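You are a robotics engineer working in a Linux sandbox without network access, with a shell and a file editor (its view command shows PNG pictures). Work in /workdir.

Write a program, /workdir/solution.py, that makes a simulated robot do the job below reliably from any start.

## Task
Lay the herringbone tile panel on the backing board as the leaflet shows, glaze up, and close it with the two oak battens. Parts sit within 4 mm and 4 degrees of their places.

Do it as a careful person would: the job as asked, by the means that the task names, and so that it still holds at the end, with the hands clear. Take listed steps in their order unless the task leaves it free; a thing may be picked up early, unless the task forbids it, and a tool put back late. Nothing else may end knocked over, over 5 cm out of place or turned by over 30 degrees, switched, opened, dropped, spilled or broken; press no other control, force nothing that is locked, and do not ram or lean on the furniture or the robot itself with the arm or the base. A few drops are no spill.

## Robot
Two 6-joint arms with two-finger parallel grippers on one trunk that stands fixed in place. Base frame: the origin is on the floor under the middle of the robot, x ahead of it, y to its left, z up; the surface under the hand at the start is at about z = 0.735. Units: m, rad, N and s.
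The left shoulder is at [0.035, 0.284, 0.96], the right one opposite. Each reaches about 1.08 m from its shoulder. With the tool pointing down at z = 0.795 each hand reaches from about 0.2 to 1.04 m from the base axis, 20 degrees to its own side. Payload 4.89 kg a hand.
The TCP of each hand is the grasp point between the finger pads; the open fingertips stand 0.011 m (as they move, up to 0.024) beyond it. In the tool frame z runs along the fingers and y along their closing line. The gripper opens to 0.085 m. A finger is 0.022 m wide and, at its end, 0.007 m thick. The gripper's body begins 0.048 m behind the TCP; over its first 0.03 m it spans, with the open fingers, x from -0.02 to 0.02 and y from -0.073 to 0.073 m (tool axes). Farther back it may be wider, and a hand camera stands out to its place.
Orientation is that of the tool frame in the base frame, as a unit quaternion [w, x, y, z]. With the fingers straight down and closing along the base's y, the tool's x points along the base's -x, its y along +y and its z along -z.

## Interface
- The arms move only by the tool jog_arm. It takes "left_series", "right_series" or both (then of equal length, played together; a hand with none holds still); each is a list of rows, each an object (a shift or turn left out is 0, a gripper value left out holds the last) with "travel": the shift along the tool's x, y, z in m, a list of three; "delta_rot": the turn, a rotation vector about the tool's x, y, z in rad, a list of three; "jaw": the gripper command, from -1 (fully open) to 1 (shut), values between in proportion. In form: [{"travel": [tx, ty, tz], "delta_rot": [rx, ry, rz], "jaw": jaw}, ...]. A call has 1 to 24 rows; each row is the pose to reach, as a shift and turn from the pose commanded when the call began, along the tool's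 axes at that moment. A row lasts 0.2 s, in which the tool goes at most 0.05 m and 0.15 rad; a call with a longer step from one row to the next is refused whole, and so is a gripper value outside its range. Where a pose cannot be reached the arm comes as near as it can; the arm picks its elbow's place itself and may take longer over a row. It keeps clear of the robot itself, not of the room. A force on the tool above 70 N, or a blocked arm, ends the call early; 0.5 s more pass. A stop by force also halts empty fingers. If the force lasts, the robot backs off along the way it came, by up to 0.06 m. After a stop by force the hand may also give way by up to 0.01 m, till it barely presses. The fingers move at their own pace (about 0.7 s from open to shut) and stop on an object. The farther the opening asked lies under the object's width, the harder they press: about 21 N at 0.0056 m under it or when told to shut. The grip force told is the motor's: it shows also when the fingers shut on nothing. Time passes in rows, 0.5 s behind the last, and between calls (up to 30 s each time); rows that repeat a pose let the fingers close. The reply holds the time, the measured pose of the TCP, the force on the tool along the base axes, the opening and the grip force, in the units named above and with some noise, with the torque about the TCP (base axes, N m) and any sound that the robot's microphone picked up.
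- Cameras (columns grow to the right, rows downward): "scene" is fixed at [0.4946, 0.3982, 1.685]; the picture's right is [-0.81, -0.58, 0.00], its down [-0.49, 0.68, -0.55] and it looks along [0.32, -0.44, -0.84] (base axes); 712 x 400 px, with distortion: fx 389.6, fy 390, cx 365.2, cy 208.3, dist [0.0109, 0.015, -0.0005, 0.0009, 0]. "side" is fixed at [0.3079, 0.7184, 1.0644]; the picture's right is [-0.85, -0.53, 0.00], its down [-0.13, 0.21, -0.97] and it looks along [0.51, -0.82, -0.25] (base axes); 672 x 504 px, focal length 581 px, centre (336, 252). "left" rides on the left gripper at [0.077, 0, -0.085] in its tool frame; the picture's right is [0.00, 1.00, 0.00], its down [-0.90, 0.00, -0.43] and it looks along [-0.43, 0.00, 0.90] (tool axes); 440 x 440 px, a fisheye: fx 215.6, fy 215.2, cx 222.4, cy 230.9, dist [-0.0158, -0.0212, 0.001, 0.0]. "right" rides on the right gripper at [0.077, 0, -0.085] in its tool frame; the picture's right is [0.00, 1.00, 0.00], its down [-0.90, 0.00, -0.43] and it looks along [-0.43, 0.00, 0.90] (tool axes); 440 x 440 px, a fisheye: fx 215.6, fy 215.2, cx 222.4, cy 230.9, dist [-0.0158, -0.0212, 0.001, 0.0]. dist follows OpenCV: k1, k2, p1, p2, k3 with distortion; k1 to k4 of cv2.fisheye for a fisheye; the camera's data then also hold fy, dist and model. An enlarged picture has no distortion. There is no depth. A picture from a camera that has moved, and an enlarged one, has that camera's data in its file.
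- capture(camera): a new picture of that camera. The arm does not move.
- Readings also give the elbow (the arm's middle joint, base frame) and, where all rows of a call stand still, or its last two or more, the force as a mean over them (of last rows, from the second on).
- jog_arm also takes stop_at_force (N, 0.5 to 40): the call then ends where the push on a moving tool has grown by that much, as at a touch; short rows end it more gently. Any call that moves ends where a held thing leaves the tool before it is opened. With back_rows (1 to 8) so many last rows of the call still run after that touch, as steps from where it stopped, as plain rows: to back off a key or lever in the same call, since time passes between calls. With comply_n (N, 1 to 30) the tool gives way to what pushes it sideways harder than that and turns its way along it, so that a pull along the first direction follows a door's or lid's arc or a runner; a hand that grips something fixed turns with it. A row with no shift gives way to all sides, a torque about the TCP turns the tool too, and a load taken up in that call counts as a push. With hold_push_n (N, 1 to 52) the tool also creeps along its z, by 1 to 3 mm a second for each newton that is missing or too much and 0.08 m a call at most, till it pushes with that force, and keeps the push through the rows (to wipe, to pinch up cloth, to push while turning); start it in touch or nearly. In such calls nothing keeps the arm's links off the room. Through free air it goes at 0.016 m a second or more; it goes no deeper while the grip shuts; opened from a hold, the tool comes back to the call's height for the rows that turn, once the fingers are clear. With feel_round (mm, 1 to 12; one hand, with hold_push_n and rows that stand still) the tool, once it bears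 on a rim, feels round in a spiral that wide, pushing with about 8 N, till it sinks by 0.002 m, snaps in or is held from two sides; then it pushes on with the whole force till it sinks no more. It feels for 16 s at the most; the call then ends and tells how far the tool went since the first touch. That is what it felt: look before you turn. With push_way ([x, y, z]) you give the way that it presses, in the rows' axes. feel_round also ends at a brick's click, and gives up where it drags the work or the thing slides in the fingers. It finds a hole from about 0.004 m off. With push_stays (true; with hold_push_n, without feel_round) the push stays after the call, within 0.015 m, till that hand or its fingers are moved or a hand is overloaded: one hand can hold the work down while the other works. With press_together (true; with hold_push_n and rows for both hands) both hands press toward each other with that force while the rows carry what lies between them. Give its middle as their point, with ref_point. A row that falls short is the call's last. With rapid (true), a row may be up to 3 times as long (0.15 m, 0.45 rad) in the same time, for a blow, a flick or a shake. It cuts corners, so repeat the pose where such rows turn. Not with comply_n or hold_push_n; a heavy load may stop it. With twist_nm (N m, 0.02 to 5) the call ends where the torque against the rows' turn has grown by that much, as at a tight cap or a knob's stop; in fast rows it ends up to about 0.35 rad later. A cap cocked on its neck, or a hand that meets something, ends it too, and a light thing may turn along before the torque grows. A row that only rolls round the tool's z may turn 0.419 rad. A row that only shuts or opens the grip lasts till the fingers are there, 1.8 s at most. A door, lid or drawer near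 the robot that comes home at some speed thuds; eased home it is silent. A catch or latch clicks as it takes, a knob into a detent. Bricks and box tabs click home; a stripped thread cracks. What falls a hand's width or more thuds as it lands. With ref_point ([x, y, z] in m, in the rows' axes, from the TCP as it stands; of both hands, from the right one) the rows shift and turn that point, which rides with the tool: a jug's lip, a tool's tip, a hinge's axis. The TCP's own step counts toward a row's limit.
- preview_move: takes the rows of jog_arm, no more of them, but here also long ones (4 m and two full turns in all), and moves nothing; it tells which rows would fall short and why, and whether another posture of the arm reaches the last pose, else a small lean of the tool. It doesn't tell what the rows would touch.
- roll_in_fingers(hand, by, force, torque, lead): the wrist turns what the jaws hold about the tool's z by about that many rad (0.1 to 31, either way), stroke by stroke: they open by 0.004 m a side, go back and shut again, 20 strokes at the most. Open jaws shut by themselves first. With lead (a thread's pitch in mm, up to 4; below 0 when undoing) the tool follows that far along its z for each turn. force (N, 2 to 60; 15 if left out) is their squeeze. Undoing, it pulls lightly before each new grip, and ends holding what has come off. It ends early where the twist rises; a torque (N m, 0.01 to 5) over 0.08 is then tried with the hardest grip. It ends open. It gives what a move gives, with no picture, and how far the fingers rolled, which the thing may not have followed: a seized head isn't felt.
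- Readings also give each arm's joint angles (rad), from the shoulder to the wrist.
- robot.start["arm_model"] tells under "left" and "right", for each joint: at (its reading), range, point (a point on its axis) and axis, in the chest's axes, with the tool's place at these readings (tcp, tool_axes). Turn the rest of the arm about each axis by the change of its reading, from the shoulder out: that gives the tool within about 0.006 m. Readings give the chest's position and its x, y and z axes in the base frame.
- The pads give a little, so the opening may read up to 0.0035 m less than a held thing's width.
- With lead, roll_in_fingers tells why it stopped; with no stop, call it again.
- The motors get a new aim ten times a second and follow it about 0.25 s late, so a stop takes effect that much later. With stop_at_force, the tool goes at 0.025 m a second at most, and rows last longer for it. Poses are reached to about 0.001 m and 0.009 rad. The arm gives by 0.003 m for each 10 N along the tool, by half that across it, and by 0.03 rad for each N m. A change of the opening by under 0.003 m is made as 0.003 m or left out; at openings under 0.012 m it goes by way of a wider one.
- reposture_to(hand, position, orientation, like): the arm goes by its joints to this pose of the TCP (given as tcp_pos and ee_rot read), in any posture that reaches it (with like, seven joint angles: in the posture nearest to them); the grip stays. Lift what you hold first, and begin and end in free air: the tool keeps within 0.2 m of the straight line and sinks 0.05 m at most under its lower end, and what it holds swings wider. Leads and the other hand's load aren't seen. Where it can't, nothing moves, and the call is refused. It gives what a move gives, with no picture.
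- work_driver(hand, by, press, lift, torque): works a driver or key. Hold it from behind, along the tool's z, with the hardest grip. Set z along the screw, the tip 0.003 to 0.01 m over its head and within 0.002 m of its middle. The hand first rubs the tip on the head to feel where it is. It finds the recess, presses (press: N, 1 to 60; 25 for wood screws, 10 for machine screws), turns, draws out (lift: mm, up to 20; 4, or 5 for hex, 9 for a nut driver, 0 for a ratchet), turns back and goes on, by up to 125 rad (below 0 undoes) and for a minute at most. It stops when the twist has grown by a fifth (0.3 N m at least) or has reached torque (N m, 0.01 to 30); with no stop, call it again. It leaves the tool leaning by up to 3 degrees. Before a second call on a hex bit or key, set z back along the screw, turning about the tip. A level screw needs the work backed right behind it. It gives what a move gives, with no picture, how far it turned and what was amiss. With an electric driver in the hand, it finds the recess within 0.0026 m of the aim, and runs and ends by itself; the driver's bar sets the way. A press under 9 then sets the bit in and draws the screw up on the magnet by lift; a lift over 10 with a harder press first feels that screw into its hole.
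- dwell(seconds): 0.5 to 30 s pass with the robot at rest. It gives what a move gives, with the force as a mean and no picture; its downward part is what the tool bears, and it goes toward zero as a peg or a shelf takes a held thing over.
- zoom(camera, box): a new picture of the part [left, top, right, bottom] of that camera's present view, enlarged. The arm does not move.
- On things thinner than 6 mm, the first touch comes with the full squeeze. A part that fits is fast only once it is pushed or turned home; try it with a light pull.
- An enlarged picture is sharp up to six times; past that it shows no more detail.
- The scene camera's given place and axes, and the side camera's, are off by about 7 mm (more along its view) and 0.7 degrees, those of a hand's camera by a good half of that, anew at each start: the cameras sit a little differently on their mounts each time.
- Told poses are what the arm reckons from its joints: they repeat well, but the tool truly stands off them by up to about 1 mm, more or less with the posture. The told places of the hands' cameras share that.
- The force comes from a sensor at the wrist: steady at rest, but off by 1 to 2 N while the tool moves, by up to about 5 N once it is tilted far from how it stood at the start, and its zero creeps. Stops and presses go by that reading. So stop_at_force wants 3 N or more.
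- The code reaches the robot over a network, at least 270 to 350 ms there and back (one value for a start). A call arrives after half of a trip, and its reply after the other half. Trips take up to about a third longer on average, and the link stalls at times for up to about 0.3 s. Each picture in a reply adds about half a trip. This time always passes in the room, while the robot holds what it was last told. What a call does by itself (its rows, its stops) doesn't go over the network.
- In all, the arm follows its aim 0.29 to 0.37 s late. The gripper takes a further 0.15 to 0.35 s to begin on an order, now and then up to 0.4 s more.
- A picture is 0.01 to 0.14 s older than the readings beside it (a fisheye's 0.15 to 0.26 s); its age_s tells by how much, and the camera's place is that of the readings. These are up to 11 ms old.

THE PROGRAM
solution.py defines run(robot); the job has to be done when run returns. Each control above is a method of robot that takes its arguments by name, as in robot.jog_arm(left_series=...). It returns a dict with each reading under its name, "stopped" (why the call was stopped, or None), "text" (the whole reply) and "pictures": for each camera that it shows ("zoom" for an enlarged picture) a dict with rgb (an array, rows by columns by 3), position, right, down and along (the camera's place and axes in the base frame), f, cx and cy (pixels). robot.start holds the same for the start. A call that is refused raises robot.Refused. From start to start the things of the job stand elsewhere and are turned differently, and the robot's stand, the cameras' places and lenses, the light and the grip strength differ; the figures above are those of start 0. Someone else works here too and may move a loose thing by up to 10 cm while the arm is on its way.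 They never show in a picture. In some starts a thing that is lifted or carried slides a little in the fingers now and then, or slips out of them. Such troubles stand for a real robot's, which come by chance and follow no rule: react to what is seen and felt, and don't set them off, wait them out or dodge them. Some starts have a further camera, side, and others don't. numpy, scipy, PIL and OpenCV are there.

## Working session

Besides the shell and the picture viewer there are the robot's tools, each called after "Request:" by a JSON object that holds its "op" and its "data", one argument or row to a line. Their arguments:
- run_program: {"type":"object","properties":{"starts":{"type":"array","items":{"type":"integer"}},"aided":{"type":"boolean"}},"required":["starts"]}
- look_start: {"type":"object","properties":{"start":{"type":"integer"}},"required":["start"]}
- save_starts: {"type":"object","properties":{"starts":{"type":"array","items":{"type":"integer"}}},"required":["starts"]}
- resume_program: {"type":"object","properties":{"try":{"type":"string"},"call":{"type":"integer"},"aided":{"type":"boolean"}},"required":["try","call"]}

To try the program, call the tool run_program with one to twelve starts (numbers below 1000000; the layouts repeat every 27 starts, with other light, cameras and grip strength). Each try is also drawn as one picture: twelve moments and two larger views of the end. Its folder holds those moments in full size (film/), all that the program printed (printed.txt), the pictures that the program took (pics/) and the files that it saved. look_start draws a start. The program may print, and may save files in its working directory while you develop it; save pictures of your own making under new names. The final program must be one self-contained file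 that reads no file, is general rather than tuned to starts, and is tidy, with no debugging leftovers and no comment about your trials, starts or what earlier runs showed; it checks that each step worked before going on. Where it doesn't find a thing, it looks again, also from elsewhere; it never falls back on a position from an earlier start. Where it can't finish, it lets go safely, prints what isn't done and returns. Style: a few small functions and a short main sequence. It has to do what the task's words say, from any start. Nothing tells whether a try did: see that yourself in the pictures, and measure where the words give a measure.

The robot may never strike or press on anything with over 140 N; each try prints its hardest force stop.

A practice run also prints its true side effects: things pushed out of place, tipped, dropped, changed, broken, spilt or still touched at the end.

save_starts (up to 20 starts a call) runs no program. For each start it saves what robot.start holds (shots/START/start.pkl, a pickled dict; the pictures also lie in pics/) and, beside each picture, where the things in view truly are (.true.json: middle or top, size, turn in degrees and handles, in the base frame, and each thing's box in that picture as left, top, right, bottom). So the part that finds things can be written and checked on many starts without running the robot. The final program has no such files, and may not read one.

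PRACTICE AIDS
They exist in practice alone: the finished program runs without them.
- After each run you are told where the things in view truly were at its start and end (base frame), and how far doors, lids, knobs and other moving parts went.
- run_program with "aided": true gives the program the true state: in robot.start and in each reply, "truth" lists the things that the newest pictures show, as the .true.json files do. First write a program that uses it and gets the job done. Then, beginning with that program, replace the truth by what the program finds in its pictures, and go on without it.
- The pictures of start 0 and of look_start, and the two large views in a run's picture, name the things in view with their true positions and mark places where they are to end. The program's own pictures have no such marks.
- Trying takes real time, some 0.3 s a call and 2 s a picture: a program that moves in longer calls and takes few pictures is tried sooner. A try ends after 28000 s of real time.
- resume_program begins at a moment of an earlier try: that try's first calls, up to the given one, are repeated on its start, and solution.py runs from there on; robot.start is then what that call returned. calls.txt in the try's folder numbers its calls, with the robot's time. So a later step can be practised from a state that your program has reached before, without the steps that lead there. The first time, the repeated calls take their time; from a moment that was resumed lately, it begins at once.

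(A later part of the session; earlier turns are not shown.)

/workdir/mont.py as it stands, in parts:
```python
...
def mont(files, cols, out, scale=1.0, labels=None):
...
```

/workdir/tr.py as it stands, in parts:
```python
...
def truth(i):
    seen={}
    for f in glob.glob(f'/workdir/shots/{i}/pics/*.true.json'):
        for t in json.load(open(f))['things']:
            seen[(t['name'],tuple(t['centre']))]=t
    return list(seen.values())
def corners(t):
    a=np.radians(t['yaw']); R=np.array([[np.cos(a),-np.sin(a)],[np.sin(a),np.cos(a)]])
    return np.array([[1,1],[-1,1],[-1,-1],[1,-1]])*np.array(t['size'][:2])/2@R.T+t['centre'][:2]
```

View /workdir/v/a.png

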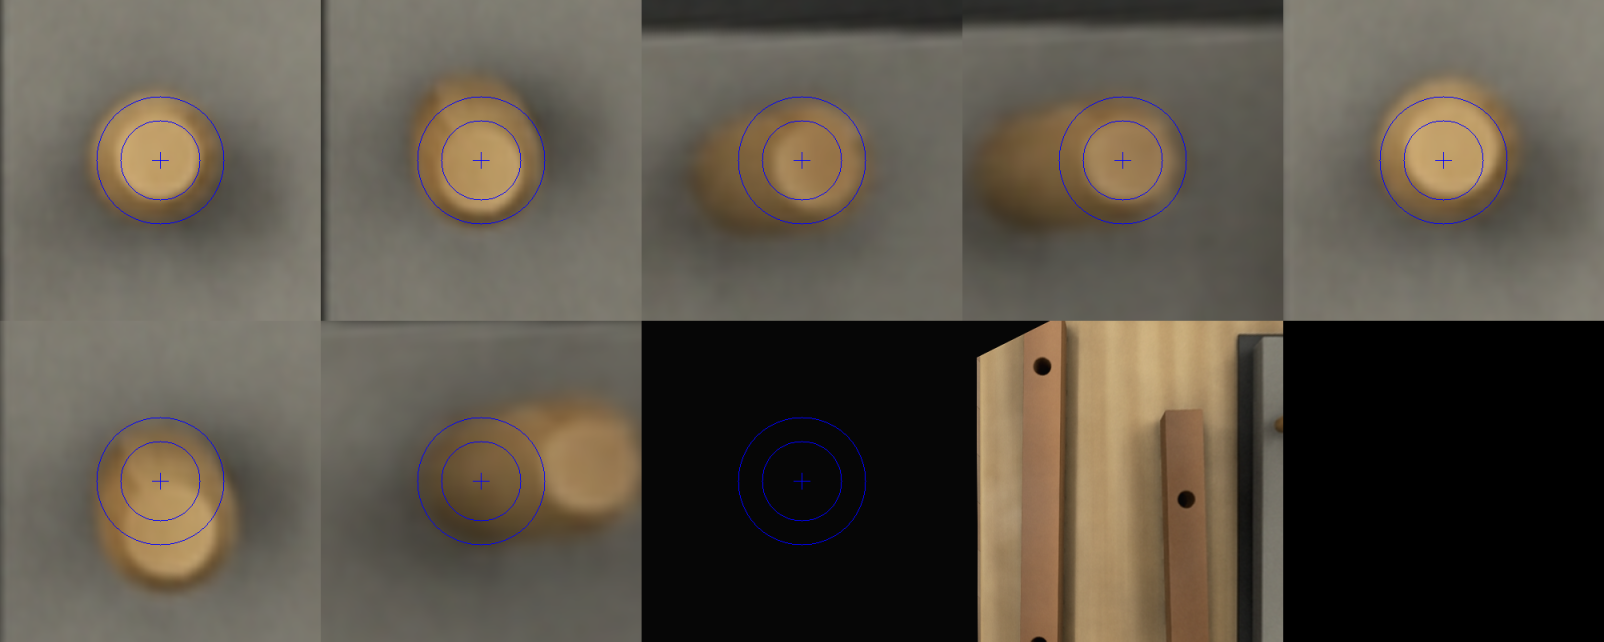

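```bash
cd /workdir; ls; echo ------; cat lib0.py; echo ------; cat vis1.py
```

```text
e1.py
leaf.py
lib0.py
mont.py
pics
runs
shots
solution.py
start0
t1.py
t2.py
t3.py
tr.py
v
vis0.py
vis1.py
------
import numpy as np, time, pickle
from scipy.spatial.transform import Rotation as Rot
DOWN=np.diag([-1.,1,-1])
def rv(v): return Rot.from_rotvec(v).as_matrix()
def ori(a): return rv([a[1],a[2],0])@rv([0,0,a[0]])@DOWN
def jaw(g): return float(np.clip(1-2*g/0.085,-1,1))
class Hand:
    def __init__(s,robot,side):
        s.robot,s.side=robot,side; s.read(robot.start); s.cp,s.cR=s.p,s.R; s.a=np.zeros(3)
    def read(s,r):
        s.r=r; s.p=np.array(r[s.side+'_tcp_pos']); w,x,y,z=r[s.side+'_ee_rot']; s.R=Rot.from_quat([x,y,z,w]).as_matrix()
        s.gap=r[s.side+'_finger_gap']; s.q=np.array(r[s.side+'_joint angles']); s.f=np.array(r[s.side+'_wrist_force'])
    def go(s,p=None,a=None,gap=None,step=0.04,hold=0,tag='',**o):
        p0,a0=s.cp,s.a
        p=p0 if p is None else np.array(p,float); a=a0 if a is None else np.array(a,float)
        n=max(1,int(np.ceil(max(np.linalg.norm(p-p0)/step,(abs(a-a0)[0]+np.linalg.norm((a-a0)[1:]))/0.14))))
        ks=list(range(1,n+1))+[n]*hold
        while ks:
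            c,ks=ks[:24],ks[24:]
            P=[(p0+(p-p0)*k/n,ori(a0+(a-a0)*k/n)) for k in c]
            rows=[{'travel':list(s.cR.T@(x-s.cp)),'delta_rot':list(Rot.from_matrix(s.cR.T@R).as_rotvec())} for x,R in P]
            if gap is not None: rows[0]['jaw']=jaw(gap)
            r=s.robot.jog_arm(**{s.side+'_series':rows},**o); s.read(r)
            s.cp,s.cR=P[-1]; s.a=a
            if r['stopped'] or 'hold_push_n' in o: s.cp=s.p; break
        print(tag,s.side,'t',r['clock'],'p',s.p,'err',np.round((s.p-p)*1000,1),np.round(Rot.from_matrix(s.R@ori(a).T).as_rotvec(),3),'gap',s.gap,r[s.side+'_gripper_force'],'f',s.f,'q3',s.q[3],r['stopped'],[k+':'+str(v) for k,v in r.items() if not k.startswith(('left_','right_','chest','text','truth','pictures','stopped','clock','right joints allow','left joints allow'))])
        return r
def project(c,P):
    d=np.array(P)-c['position']; x,y,z=d@c['right'],d@c['down'],d@c['along']
    return np.array([c['cx']+c['f']*x/z,c['cy']+c['f']*y/z])
------
import numpy as np, cv2
from scipy.spatial.transform import Rotation as Rot
from scipy.optimize import least_squares
from scipy import ndimage
TABLE=.735; THICK=.018; FLOOR=.749
def turn(a): return np.array([[np.cos(a),-np.sin(a)],[np.sin(a),np.cos(a)]])
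def lift(xy,z): return np.concatenate([xy,np.broadcast_to(np.asarray(z)[...,None],xy.shape[:-1]+(1,))],-1)
class View:
    def __init__(s,pic,tcp,R,gap,fix=np.zeros(6)):
        s.pic,s.tcp,s.R,s.gap=pic,tcp,R,gap; s.rgb=pic['rgb'].astype(np.float32); s.mount(fix)
    def mount(s,fix):
        A=np.array([s.pic['right'],s.pic['down'],s.pic['along']])
        s.pos=s.pic['position']+A.T@fix[:3]; s.axes=Rot.from_rotvec(fix[3:]).as_matrix()@A
    def sample(s,P):
        c=(P-s.pos)@s.axes.T; r=np.hypot(c[...,0],c[...,1])+1e-9; p=s.pic; t=np.arctan2(r,c[...,2])
        g=t*np.polyval([*p['dist'][::-1],1],t*t)/r if p.get('model')=='fisheye' else 1/c[...,2]
        u,v=p['f']*g*c[...,0]+p['cx']-.5,p.get('fy',p['f'])*g*c[...,1]+p['cy']-.5
        ok=(t<1.02)&(np.minimum(u,v)>2)&(u<s.rgb.shape[1]-3)&(v<s.rgb.shape[0]-3)
        o=(s.pos-s.tcp)@s.R; d=(P-s.pos)@s.R
        for x in (.014,0,-.013):
            k=(x-o[0])/np.minimum(d[...,0],-1e-6); y,z=abs(o[1]+k*d[...,1]),o[2]+k*d[...,2]
            tip=.026-.013*(s.gap/.085)**3
            ok&=~((k<1)&((z<-.046)|(z<tip)&(y>s.gap/2-.002-np.maximum(0,-z-.024))&(y<s.gap/2+.013+2.5*np.maximum(0,tip-.025-z))))
        sh=u.shape; u,v=(a.reshape(sh[0],-1).astype(np.float32) for a in (u,v))
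        return np.maximum(cv2.remap(s.rgb,u,v,cv2.INTER_CUBIC),5).reshape(sh+(3,)),ok
def tones(rgb):
    l=np.log(rgb); return np.stack([l[...,1],l[...,0]-l[...,1],l[...,2]-l[...,1]],-1)
def ortho(v,c,half,z,res):
    g=np.arange(-round(half/res),round(half/res)+1)*res
    xy=np.stack(np.meshgrid(g+c[0],g+c[1]),-1)
    return (xy,*v.sample(lift(xy,z)))
NORMALS=np.array([[1,0],[0,1],[-1,0],[0,-1.]])
def edge_points(v,pose,size,zs,reach,sides=range(4)):
    """world points on the innermost clear edge near each side"""
    out=[]; T=turn(pose[2]); s=np.arange(-reach-.003,reach+.003,.00025)
    for i in sides:
        n=NORMALS[i]; t=NORMALS[(i+1)%4]; span=size[(i+1)%2]/2-.003-reach/2
        m=int(np.clip(span/.004,4,16)); st=np.linspace(-span,span,m*5)
        xy=pose[:2]+(n*(size[i%2]/2+s[None,:,None])+t*st[:,None,None])@T.T
        rgb,ok=v.sample(lift(xy,zs[i])); rgb=rgb.reshape(m,5,-1,3).mean(1); ok=ok.reshape(m,5,-1).all(1); xy=xy.reshape(m,5,-1,2).mean(1)
        g=ndimage.gaussian_filter1d(rgb,2,axis=1,order=1)/rgb.mean((1,2),keepdims=True)
        g=np.linalg.norm(g+1.5*(g-g.mean(-1,keepdims=True)),axis=-1)
        for k in range(m):
            a=g[k,10:-10]*ok[k,10:-10]
            pk=np.flatnonzero((a[1:-1]>a[:-2])&(a[1:-1]>=a[2:])&(a[1:-1]>max(.5*a.max(),.008)))+11
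            if len(pk) and ok[k,pk[0]-8:pk[0]+8].all():
                j=pk[0]; y0,y1,y2=g[k,j-1:j+2]; f=.5*(y0-y2)/(y0-2*y1+y2)
                out.append([*(xy[k,j]+f*(xy[k,j+1]-xy[k,j])),zs[i],i])
    return np.array(out).reshape(-1,4)
def misfit(xy,side,pose,size):
    return (((xy-pose[:2])@turn(pose[2]))*NORMALS[side]).sum(1)-np.array(size)[side%2]/2
def fit(v,pose,size,zs,reaches=(.004,.002),sides=range(4)):
    pose=np.array(pose,float)
    for r in reaches:
        E=edge_points(v,pose,size,zs,r,sides); side=E[:,3].astype(int)
        if len(E)<6: return None
        p0=pose
        pose=least_squares(lambda p:np.r_[misfit(E[:,:2],side,p,size),(p-p0)*[.01,.01,.0005]],pose,loss='soft_l1',f_scale=.0004,x_scale=[1,1,20]).x
    return pose,E,misfit(E[:,:2],side,pose,size)
def rectangles(v,c,half,z,sizes,res=.0015,least=.25):
    xy,rgb,ok=ortho(v,c,half,z,res); F=(tones(rgb)*[1,2,2]).astype(np.float32); n=len(F); found=[]
    ok=cv2.erode(ok.astype(np.uint8),np.ones((3,3)))
    best=np.zeros((len(sizes),n,n),np.float32); ang=np.zeros_like(best)
    for deg in range(0,90,3):
        M=cv2.getRotationMatrix2D(((n-1)/2,(n-1)/2),deg,1); W=cv2.warpAffine(F,M,(n,n)); K=cv2.warpAffine(ok,M,(n,n),flags=cv2.INTER_NEAREST)
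        G=[]
        for ax in (0,1):
            d=cv2.blur(cv2.Sobel(W,-1,1-ax,ax,scale=.25),(1,5) if ax==0 else (5,1)); G.append(np.sqrt((d*d).sum(-1)))
        S=[np.tanh(np.maximum(G[a]-G[1-a],0)/.25)*K for a in (0,1)]
        for i,size in enumerate(sizes):
            for q in range(1+(size[0]!=size[1])):
                h=np.round(np.array(size[::1-2*q])/2/res).astype(int)
                A=cv2.blur(S[0],(1,2*h[1]-3)); B=cv2.blur(S[1],(2*h[0]-3,1))
                e=[np.roll(A,h[0],1),np.roll(A,-h[0],1),np.roll(B,h[1],0),np.roll(B,-h[1],0)]
                sc=cv2.warpAffine(np.minimum.reduce(e)*.7+sum(e)*.075,M,(n,n),flags=cv2.WARP_INVERSE_MAP|cv2.INTER_LINEAR)
                m=sc>best[i]; best[i][m]=sc[m]; ang[i][m]=np.radians(deg+90*q)
    for i,size in enumerate(sizes):
        for r,k in np.argwhere((best[i]==cv2.dilate(best[i],np.ones((11,11))))&(best[i]>least)):
            found.append((float(best[i,r,k]),np.r_[xy[r,k],ang[i,r,k]],size))
    return sorted(found,key=lambda f:-f[0])
```

```bash
cd /workdir; cat t2.py; echo -----; cat t1.py; echo ----; cat tr.py; echo ----; cat mont.py; echo ---; cat t3.py; ls runs
```

```text
from vis1 import *
import pickle,time,sys
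np.set_printoptions(precision=2,suppress=True,linewidth=200)
W=.0394; ZT=.7525
def bz(v,pose):
    c=(v.pos[:2]-pose[:2])@turn(pose[2])
    return [FLOOR+THICK*(c[0]>.11),FLOOR+THICK*(c[1]>.15),FLOOR,FLOOR]
def calib(views,things,free=False):
    fix=np.zeros(6); poses=np.array([t[0] for t in things]); ex=np.zeros(4)
    for it,reach in enumerate(((.010,.004),(.004,.002),(.002,))):
        obs=[]
        for v in views:
            v.mount(fix)
            for k,(p,size) in enumerate(things):
                if np.hypot(*(v.pos[:2]-poses[k,:2]))>1.0*(v.pos[2]-.75): continue
                r=fit(v,poses[k],size,bz(v,poses[k]) if size[0]>.2 else [ZT]*4,reach)
                if r is None or np.median(abs(r[2]))>.0006: continue
                E=r[1][abs(r[2])<.001]; obs.append((v,k,(E[:,:3]-v.pos)@v.axes.T,E[:,2],E[:,3].astype(int)))
        def res(x):
            out=[]
            for v in views: v.mount(x[:6])
            for v,k,c,z,side in obs:
                d=c@v.axes; xy=v.pos[:2]+d[:,:2]*((z-v.pos[2])/d[:,2])[:,None]
                sz=np.array(things[k][1])+(x[6:8] if things[k][1][0]>.2 else x[8:10])
                out.append(misfit(xy,side,x[10+3*k:13+3*k],sz))
            return np.concatenate(out+[x[:6]*[.05,.05,.05,.03,.03,.03],x[6:10]*(.01 if free else 100)])
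        s=least_squares(res,np.r_[fix,ex,poses.ravel()],loss='soft_l1',f_scale=.0005,x_scale='jac'); fix,ex,poses=s.x[:6],s.x[6:10],s.x[10:].reshape(-1,3)
    for v in views: v.mount(fix)
    return fix,ex,poses,np.std(s.fun)
for run in sys.argv[1:]:
    D=pickle.load(open(run+'/data.pkl','rb'))
    for side in('right','left'):
        O=[o for o in D['out'] if o['side']==side]; V=[View(o['pic'],o['p'],o['R'],o['gap']) for o in O]
        B=rectangles(V[0],np.array([.82,O[0]['p'][1]]),.33,FLOOR,[(.22,.30)],res=.003,least=.2)
        b=B[0][1].copy(); b[2]=(b[2]+np.pi/2)%np.pi-np.pi/2
        T=[t for t in D['truth'] if (t['centre'][1]>b[1])==(side=='left')]
        tiles=[(np.r_[t['centre'][:2],np.radians(t['yaw'])],(round((t['size'][0]-.039)/.04)*.04+W,W)) for t in T]
        print(run,side,[round(x[0],2) for x in B[:3]])
        for name,vs,th,free in (('board',V[:3],[(b,(.22,.30))],False),('tiles',V[3:7],tiles,False),('all',V,[(b,(.22,.30))]+tiles,True)):
            fix,ex,poses,sd=calib(vs,th,free)
            for v in V: v.mount(fix)
            err=[]
            for v in V[7:]:
                for p,size in tiles:
                    if np.hypot(*(p[:2]-v.tcp[:2]))<.01: r=fit(v,p,size,[ZT]*4); err.append((r[0]-p)*[1000,1000,57])
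            print('  ',name,'fix',fix*1000,'ex',ex*1000,'sd %.2f'%(sd*1000),'board',poses[0]*[1000,1000,57.3] if name!='tiles' else '',*err)
-----
from vis1 import *
from mont import mont
from tr import corners
import pickle,time,sys
np.set_printoptions(precision=2,suppress=True,linewidth=200)
W=.0394; SZ=[(W+.08,W),(W+.04,W),(W,W)]
D=pickle.load(open(sys.argv[1]+'/data.pkl','rb')); ims=[]
for o in D['out']:
    if o['tag'] in('board','zoom'): continue
    v=View(o['pic'],o['p'],o['R'],o['gap']); t=time.time()
    c=np.array([.85,o['p'][1]]); R=rectangles(v,c,.3,.753,SZ); dt=time.time()-t
    xy,rgb,ok=ortho(v,c,.3,.753,.0015); im=np.clip(rgb*(0.5+0.5*ok[...,None])+~ok[...,None]*[60,0,0],0,255).astype(np.uint8)[...,::-1].copy()
    for s,p,sz in R:
        if s<.35: continue
        P=(corners(dict(yaw=np.degrees(p[2]),size=sz,centre=p))-xy[0,0])/.0015
        cv2.polylines(im,[np.int32(P)],True,(255,0,0)); cv2.putText(im,'%d'%(s*100),tuple(np.int32(P.mean(0)-[8,-4]).tolist()),0,.4,(0,0,200))
    ims.append(im)
print(dt); mont(ims,4,'v/a.png')
----
import json,glob,numpy as np
def truth(i):
    seen={}
    for f in glob.glob(f'/workdir/shots/{i}/pics/*.true.json'):
        for t in json.load(open(f))['things']:
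            seen[(t['name'],tuple(t['centre']))]=t
    return list(seen.values())
def corners(t):
    a=np.radians(t['yaw']); R=np.array([[np.cos(a),-np.sin(a)],[np.sin(a),np.cos(a)]])
    return np.array([[1,1],[-1,1],[-1,-1],[1,-1]])*np.array(t['size'][:2])/2@R.T+t['centre'][:2]
----
import sys, cv2, numpy as np
def mont(files, cols, out, scale=1.0, labels=None):
    ims=[cv2.imread(f) if isinstance(f,str) else f for f in files]
    h=max(i.shape[0] for i in ims if i is not None); w=max(i.shape[1] for i in ims if i is not None)
    rows=(len(ims)+cols-1)//cols
    M=np.zeros((rows*h,cols*w,3),np.uint8)
    for k,i in enumerate(ims):
        if i is None: continue
        if i.ndim==2: i=cv2.cvtColor(i,cv2.COLOR_GRAY2BGR)
        i=i.copy()
        if labels: cv2.putText(i,str(labels[k]),(5,20),0,0.6,(0,255,255),2)
        M[k//cols*h:k//cols*h+i.shape[0],k%cols*w:k%cols*w+i.shape[1]]=i
    if scale!=1: M=cv2.resize(M,None,fx=scale,fy=scale,interpolation=cv2.INTER_AREA if scale<1 else cv2.INTER_CUBIC)
    cv2.imwrite(out,M)
---
import sys; sys.argv=sys.argv[:1]
from t2 import *
import t2
from mont import mont
D=pickle.load(open('runs/009_start0/data.pkl','rb')); V=[View(o['pic'],o['p'],o['R'],o['gap']) for o in D['out']]
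t2.bz=lambda v,p:[.767,.767,FLOOR,FLOOR]
fix,ex,poses,sd=calib(V,[(np.array([.85,-.094,0]),(.24,.32))],True); print(fix*1000,ex*1000,poses*1000,sd)
b=poses[0]; ims=[]
for v in V[4:9]:
    r=fit(v,b,(.24,.32),t2.bz(0,0),(.003,)); E=r[1]; s=E[:,3].astype(int); m=misfit(E[:,:2],s,b,(.24,.32))
    print('outer',[np.round(np.median(m[s==i])*1000,2) if (s==i).sum()>2 else None for i in range(4)],end=' ')
    c=b+[-.01,-.01,0]; E=edge_points(v,c,(.22,.30),[FLOOR]*4,.003); s=E[:,3].astype(int); m=misfit(E[:,:2],s,c,(.22,.3))
    print('inner',[np.round(np.median(m[s==i])*1000,2) if (s==i).sum()>2 else None for i in range(4)])
for k,(u,w),z in ((6,(45,210),.764),(7,(255,210),.764),(7,(290,170),.764),(8,(290,30),.764),(6,(45,210),.749),(7,(255,210),.749),(8,(290,30),.749),(9,(0,0),.749)):
    c=b[:2]+turn(b[2])@[.1-w/1000,.14-u/1000]; xy,rgb,ok=ortho(V[k],c,.01,z,.00005); im=np.clip(rgb*1.2,0,255).astype(np.uint8)[...,::-1].copy()
    cv2.circle(im,(200,200),50,(255,0,0)); cv2.circle(im,(200,200),80,(255,0,0)); cv2.drawMarker(im,(200,200),(255,0,0)); ims.append(im)
xy,rgb,ok=ortho(V[10],np.array([.66,-.18]),.08,.753,.0004); ims.append(np.clip(rgb*1.2,0,255).astype(np.uint8)[...,::-1].copy())
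g=rgb[...,0]; lab,n=ndimage.label((g<70)&ok)
for i in range(1,n+1):
    if (lab==i).sum()>100: print('hole',xy[lab==i].mean(0)*1000,2*np.sqrt((lab==i).sum()/np.pi)*.4)
mont(ims,5,'v/a.png',0.8)
002_start1
004_start0
005_start0
006_start0
007_start0
008_start0
008_start1
008_start2
008_start3
009_start0
```

View /workdir/v/leaflet.png

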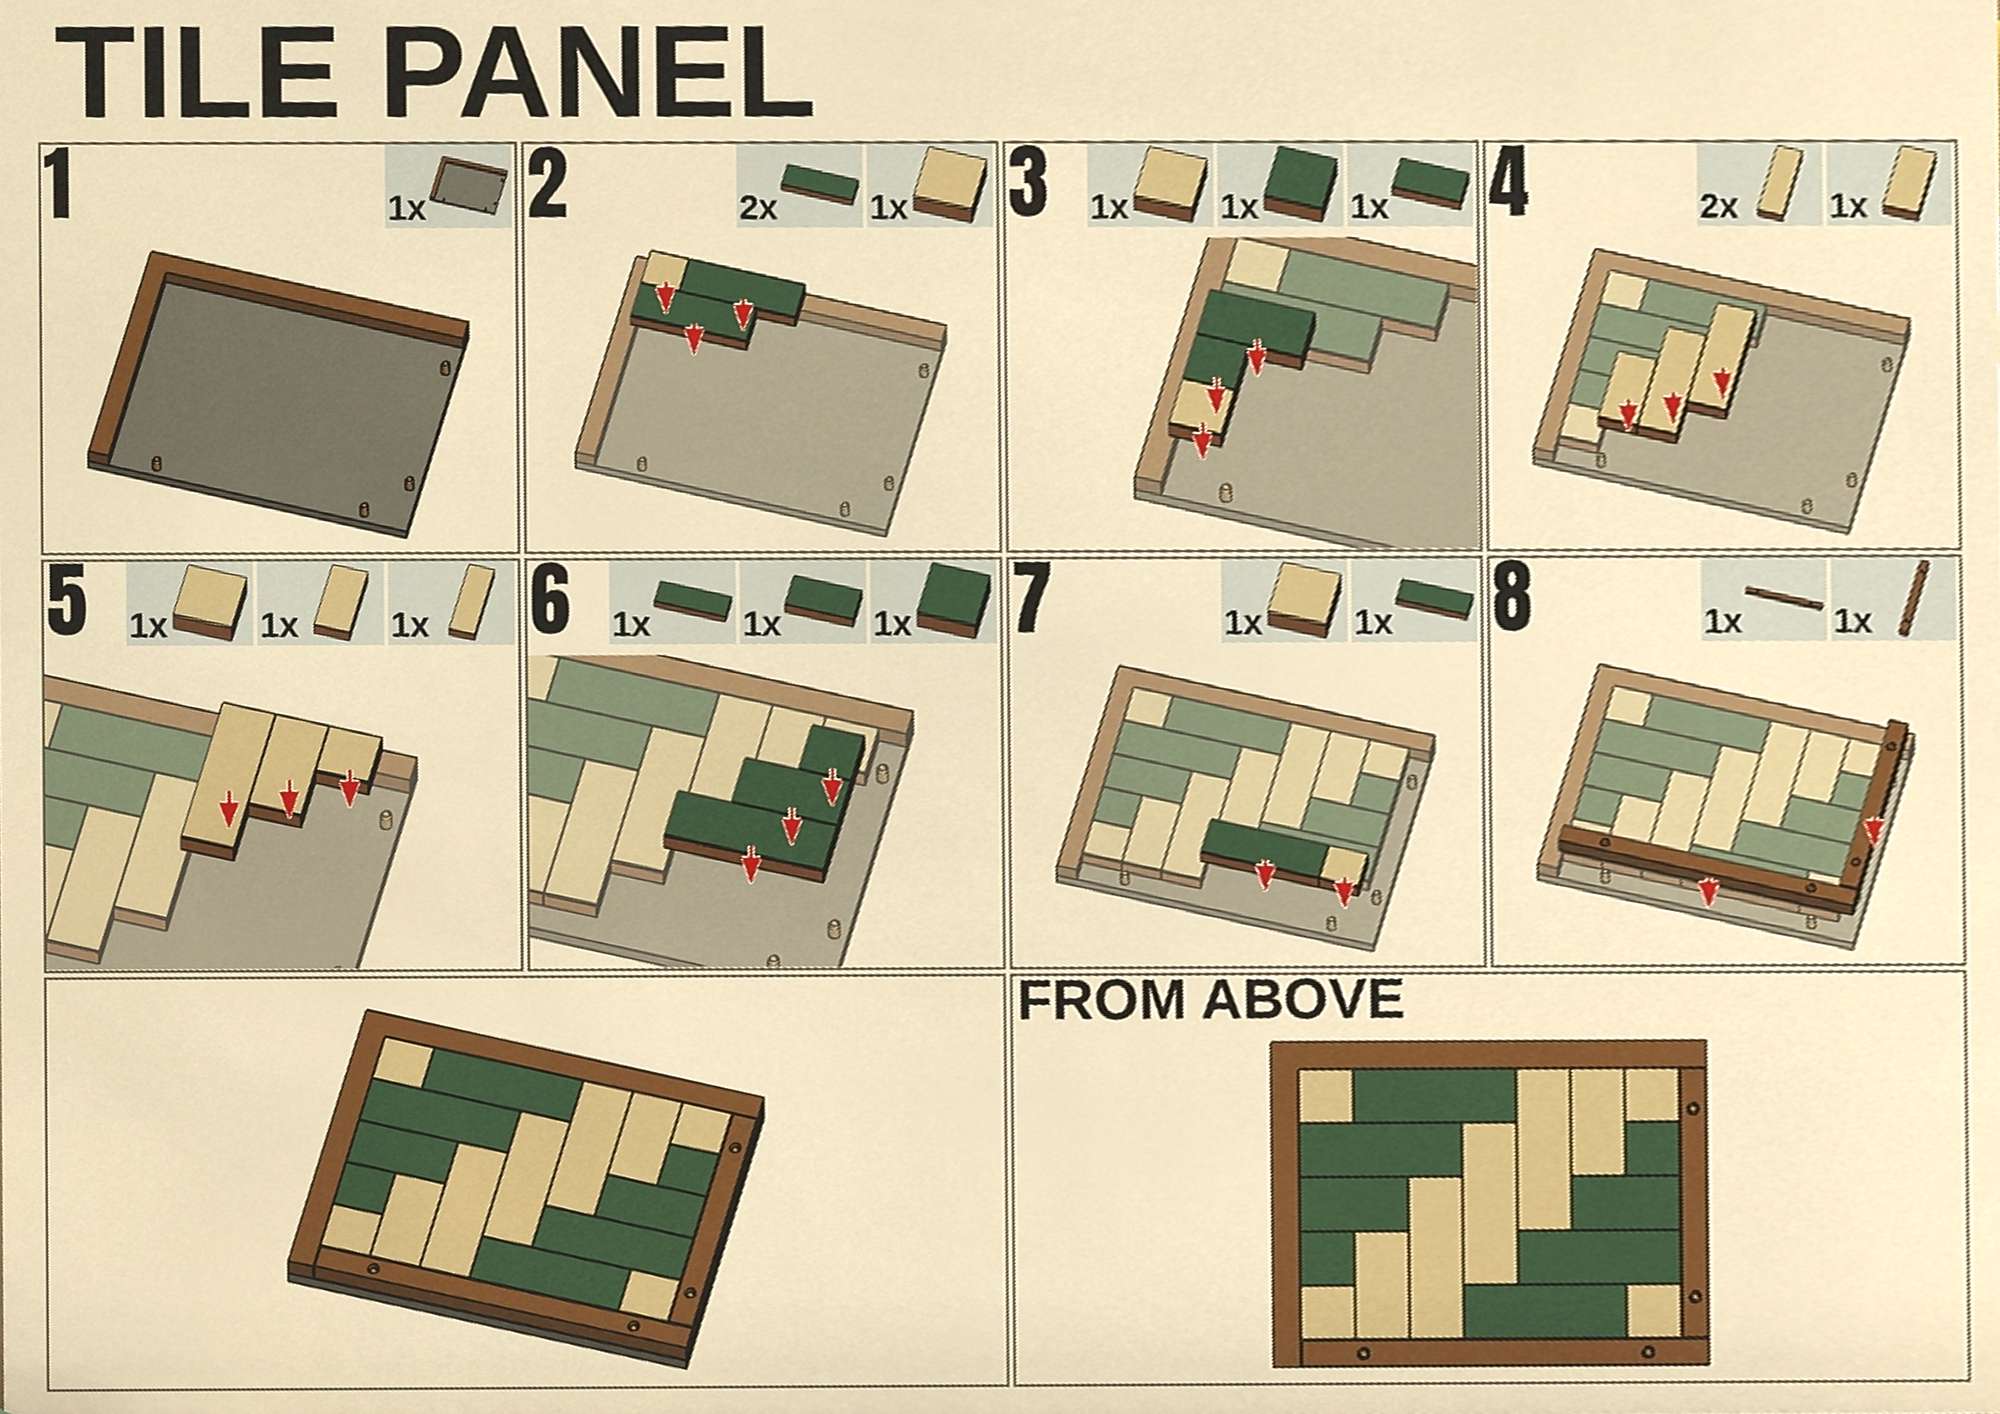

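View /workdir/start0/pics/000_scene.png

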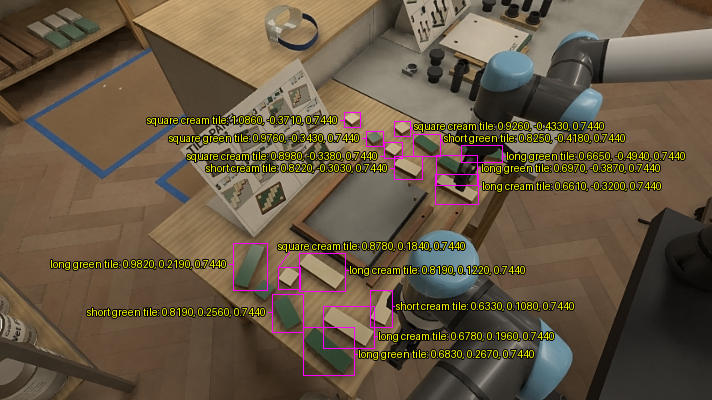

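```bash
cd /workdir; cat e1.py; python -c "
import pickle
s=pickle.load(open('shots/0/start.pkl','rb'))
for k,v in s.items():
    if k not in('pictures','text'): print(k,v)
print({k:(v if k!='rgb' else v.shape) for k,v in s['pictures']['left'].items()})
"; cat runs/009_start0/calls.txt | head -30
```

```text
def run(robot):
    L,H=Hand(robot,'left'),Hand(robot,'right')
    out=[]
    def cap(H,tag,box=None):
        r=robot.capture(camera=H.side) if box is None else robot.zoom(camera=H.side,box=box)
        p=list(r['pictures'].values())[0]; out.append(dict(tag=tag,side=H.side,pic=p,p=H.p,R=H.R,gap=H.gap))
    L.go([0.55,0.45,1.0])
    yb=-0.104
    for a in (-1.5,0.3,1.8,3.0):
        H.go([0.80,yb-0.04,0.87],[a,0,0],hold=1); cap(H,'cal')
    H.go([0.87,yb,0.91],[0,0,-0.17],hold=1); cap(H,'cal'); cap(H,'cal',[60,10,380,300])
    for x,y in ((0.74,yb+0.11),(0.74,yb-0.13),(0.86,yb-0.13),(0.83,yb+0.04),(0.66,yb-0.06)):
        H.go([x+0.085,y,0.85],[0,0,-0.2],hold=1); cap(H,'z',[130,30,310,210])
    H.go([0.8,yb,0.83],[0,0,0],gap=0)
    for n,(x,y,z) in dict(slab=(0.8,yb-.08,.749),peg=(0.74,yb-0.105,.765),peg2=(0.78,yb-0.14,.765),rail=(0.76,yb+0.16,.768),batten=(0.69,yb,.755),tile=(0.661,-0.32,.753),table=(0.65,yb-0.12,.735)).items():
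        H.go([x,y,0.83]); H.go([x,y,z+.032]); H.go([x,y,z+.012],step=0.002,stop_at_force=4); print('HEIGHT',n,H.p[2]-.024,H.f); H.go([x,y,0.83])
    pickle.dump(dict(out=out),open('data.pkl','wb'))
stopped None
clock 0.0
left_tcp_pos [0.5247, 0.1978, 1.0097]
left_ee_rot [0.0, 0.0, 1.0, 0.0]
left_wrist_force [0.0, 0.0, 0.0]
left_torque [0.0, 0.0, 0.0]
left_finger_gap 0.0851
left_gripper_force 0.0
left_joint angles [0.183, 0.066, 0.0, 1.848, 1.915, 1.571, 0.183]
left_elbow [0.0869, 0.408, 1.3841]
right_tcp_pos [0.6133, -0.1972, 0.9782]
right_ee_rot [0.0, 0.0, 1.0, 0.0]
right_wrist_force [0.0, 0.0, 0.0]
right_torque [0.0, 0.0, 0.0]
right_finger_gap 0.0851
right_gripper_force 0.1
right_joint angles [0.155, 0.283, 0.0, 1.676, 1.958, 1.571, 0.157]
right_elbow [0.176, -0.395, 1.368]
chest position [-0.0, -0.0001, 0.9601]
chest axes [[1.0, 0.0, 0.0], [0.0, 1.0, 0.0], [0.0, 0.0, 1.0]]
arm_model {'left': {'at': [0.18291, 0.0665, 0.0, 1.84795, 1.91393, 1.57115, 0.18309], 'range': [[-2.96706, 2.96706], [-1.65806, 1.95477], [0.0, 0.0], [0.03491, 2.86234], [-1.15192, 4.76475], [-2.96706, 2.96706], [-3.05433, 3.05433]], 'point': [[0.06, 0.42, 0.0], [0.0349, 0.2843, 0.0], [0.0349, 0.2843, 0.0], [0.0865, 0.408, 0.4241], [0.4494, 0.3408, 0.292], [0.4263, 0.216, 0.292], [0.5246, 0.1978, 0.1919]], 'axis': [[0.0, 0.0, -1.0], [0.1819, 0.9833, 0.0], [0.0, 0.0, 0.0], [0.1819, 0.9833, 0.0], [-0.1819, -0.9833, 0.0], [0.9833, -0.1819, -0.0005], [0.0004, -0.0004, 1.0]], 'slides': [False, False, False, False, False, False, False], 'tcp': [0.5246, 0.1979, 0.0499], 'tool_axes': [[-1.0, -0.0002, 0.0004], [-0.0002, 1.0, 0.0004], [-0.0004, 0.0004, -1.0]]}, 'right': {'at': [0.15603, 0.28222, 0.0, 1.67587, 1.95826, 1.57062, 0.15656], 'range': [[-2.96706, 2.96706], [-1.65806, 1.95477], [0.0, 0.0], [0.03491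, 2.86234], [-1.15192, 4.76475], [-2.96706, 2.96706], [-3.05433, 3.05433]], 'point': [[0.06, -0.42, 0.0], [0.0386, -0.2837, 0.0], [0.0386, -0.2837, 0.0], [0.1758, -0.3947, 0.4082], [0.5344, -0.3383, 0.2601], [0.5147, -0.2128, 0.2601], [0.6135, -0.1973, 0.1602]], 'axis': [[0.0, 0.0, 1.0], [-0.1554, 0.9879, 0.0], [0.0, 0.0, 0.0], [-0.1554, 0.9879, 0.0], [0.1554, -0.9879, 0.0], [-0.9879, -0.1554, -0.0002], [0.0002, 0.0001, -1.0]], 'slides': [False, False, False, False, False, False, False], 'tcp': [0.6135, -0.1972, 0.0181], 'tool_axes': [[-1.0, 0.0004, -0.0002], [0.0004, 1.0, 0.0001], [0.0002, 0.0001, -1.0]]}}
{'position': array([0.4469, 0.1973, 1.0953]), 'right': array([ 4.e-04,  1.e+00, -9.e-04]), 'down': array([ 0.9024, -0.    ,  0.4309]), 'along': array([ 0.4309, -0.001 , -0.9024]), 'f': 215.6, 'cx': 222.4, 'cy': 230.9, 'fy': 215.2, 'dist': array([-0.0158, -0.0212,  0.001 ,  0.    ]), 'model': 'fisheye', 'age_s': 0.185, 'rgb': (440, 440, 3)}
1 2.2 s jog_arm
2 5.6 s jog_arm
3 5.9 s capture
4 9.9 s jog_arm
5 10.2 s capture
6 13.8 s jog_arm
7 14.2 s capture
8 17.3 s jog_arm
9 17.7 s capture
10 23.6 s jog_arm
11 23.9 s capture
12 24.4 s zoom
13 26.6 s jog_arm
14 26.9 s zoom
15 29.5 s jog_arm
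16 29.8 s zoom
17 31.8 s jog_arm
18 32.2 s zoom
19 34.5 s jog_arm
20 34.9 s zoom
21 37.2 s jog_arm
22 37.5 s zoom
23 39.9 s jog_arm
24 41.2 s jog_arm
25 42.6 s jog_arm
26 44.9 s jog_arm
27 46.3 s jog_arm
28 48.6 s jog_arm
29 49.9 s jog_arm
30 52.3 s jog_arm
```

```bash
cd /workdir; cat > plotlay.py <<'E'
from tr import *
import cv2
from mont import mont
ims=[]
for i in range(27):
    im=np.full((240,400,3),255,np.uint8)
    f=lambda p:(int(200-(p[1]+.07)*360),int(235-(p[0]-.53)*360))
    for s in(1,-1):
        cv2.circle(im,f((.06,.42*s)),int(.905*360),(255,0,0) if s>0 else (0,0,255))
    for t in truth(i):
        cv2.fillPoly(im,[np.int32([f(c) for c in corners(t)])],(60,140,60) if 'green' in t['name'] else (80,190,230))
    cv2.rectangle(im,(0,0),(399,239),(0,0,0)); ims.append(im)
mont(ims,5,'v/a.png',1,list(range(27)))
E
python plotlay.py
```

```text
(no output)
```

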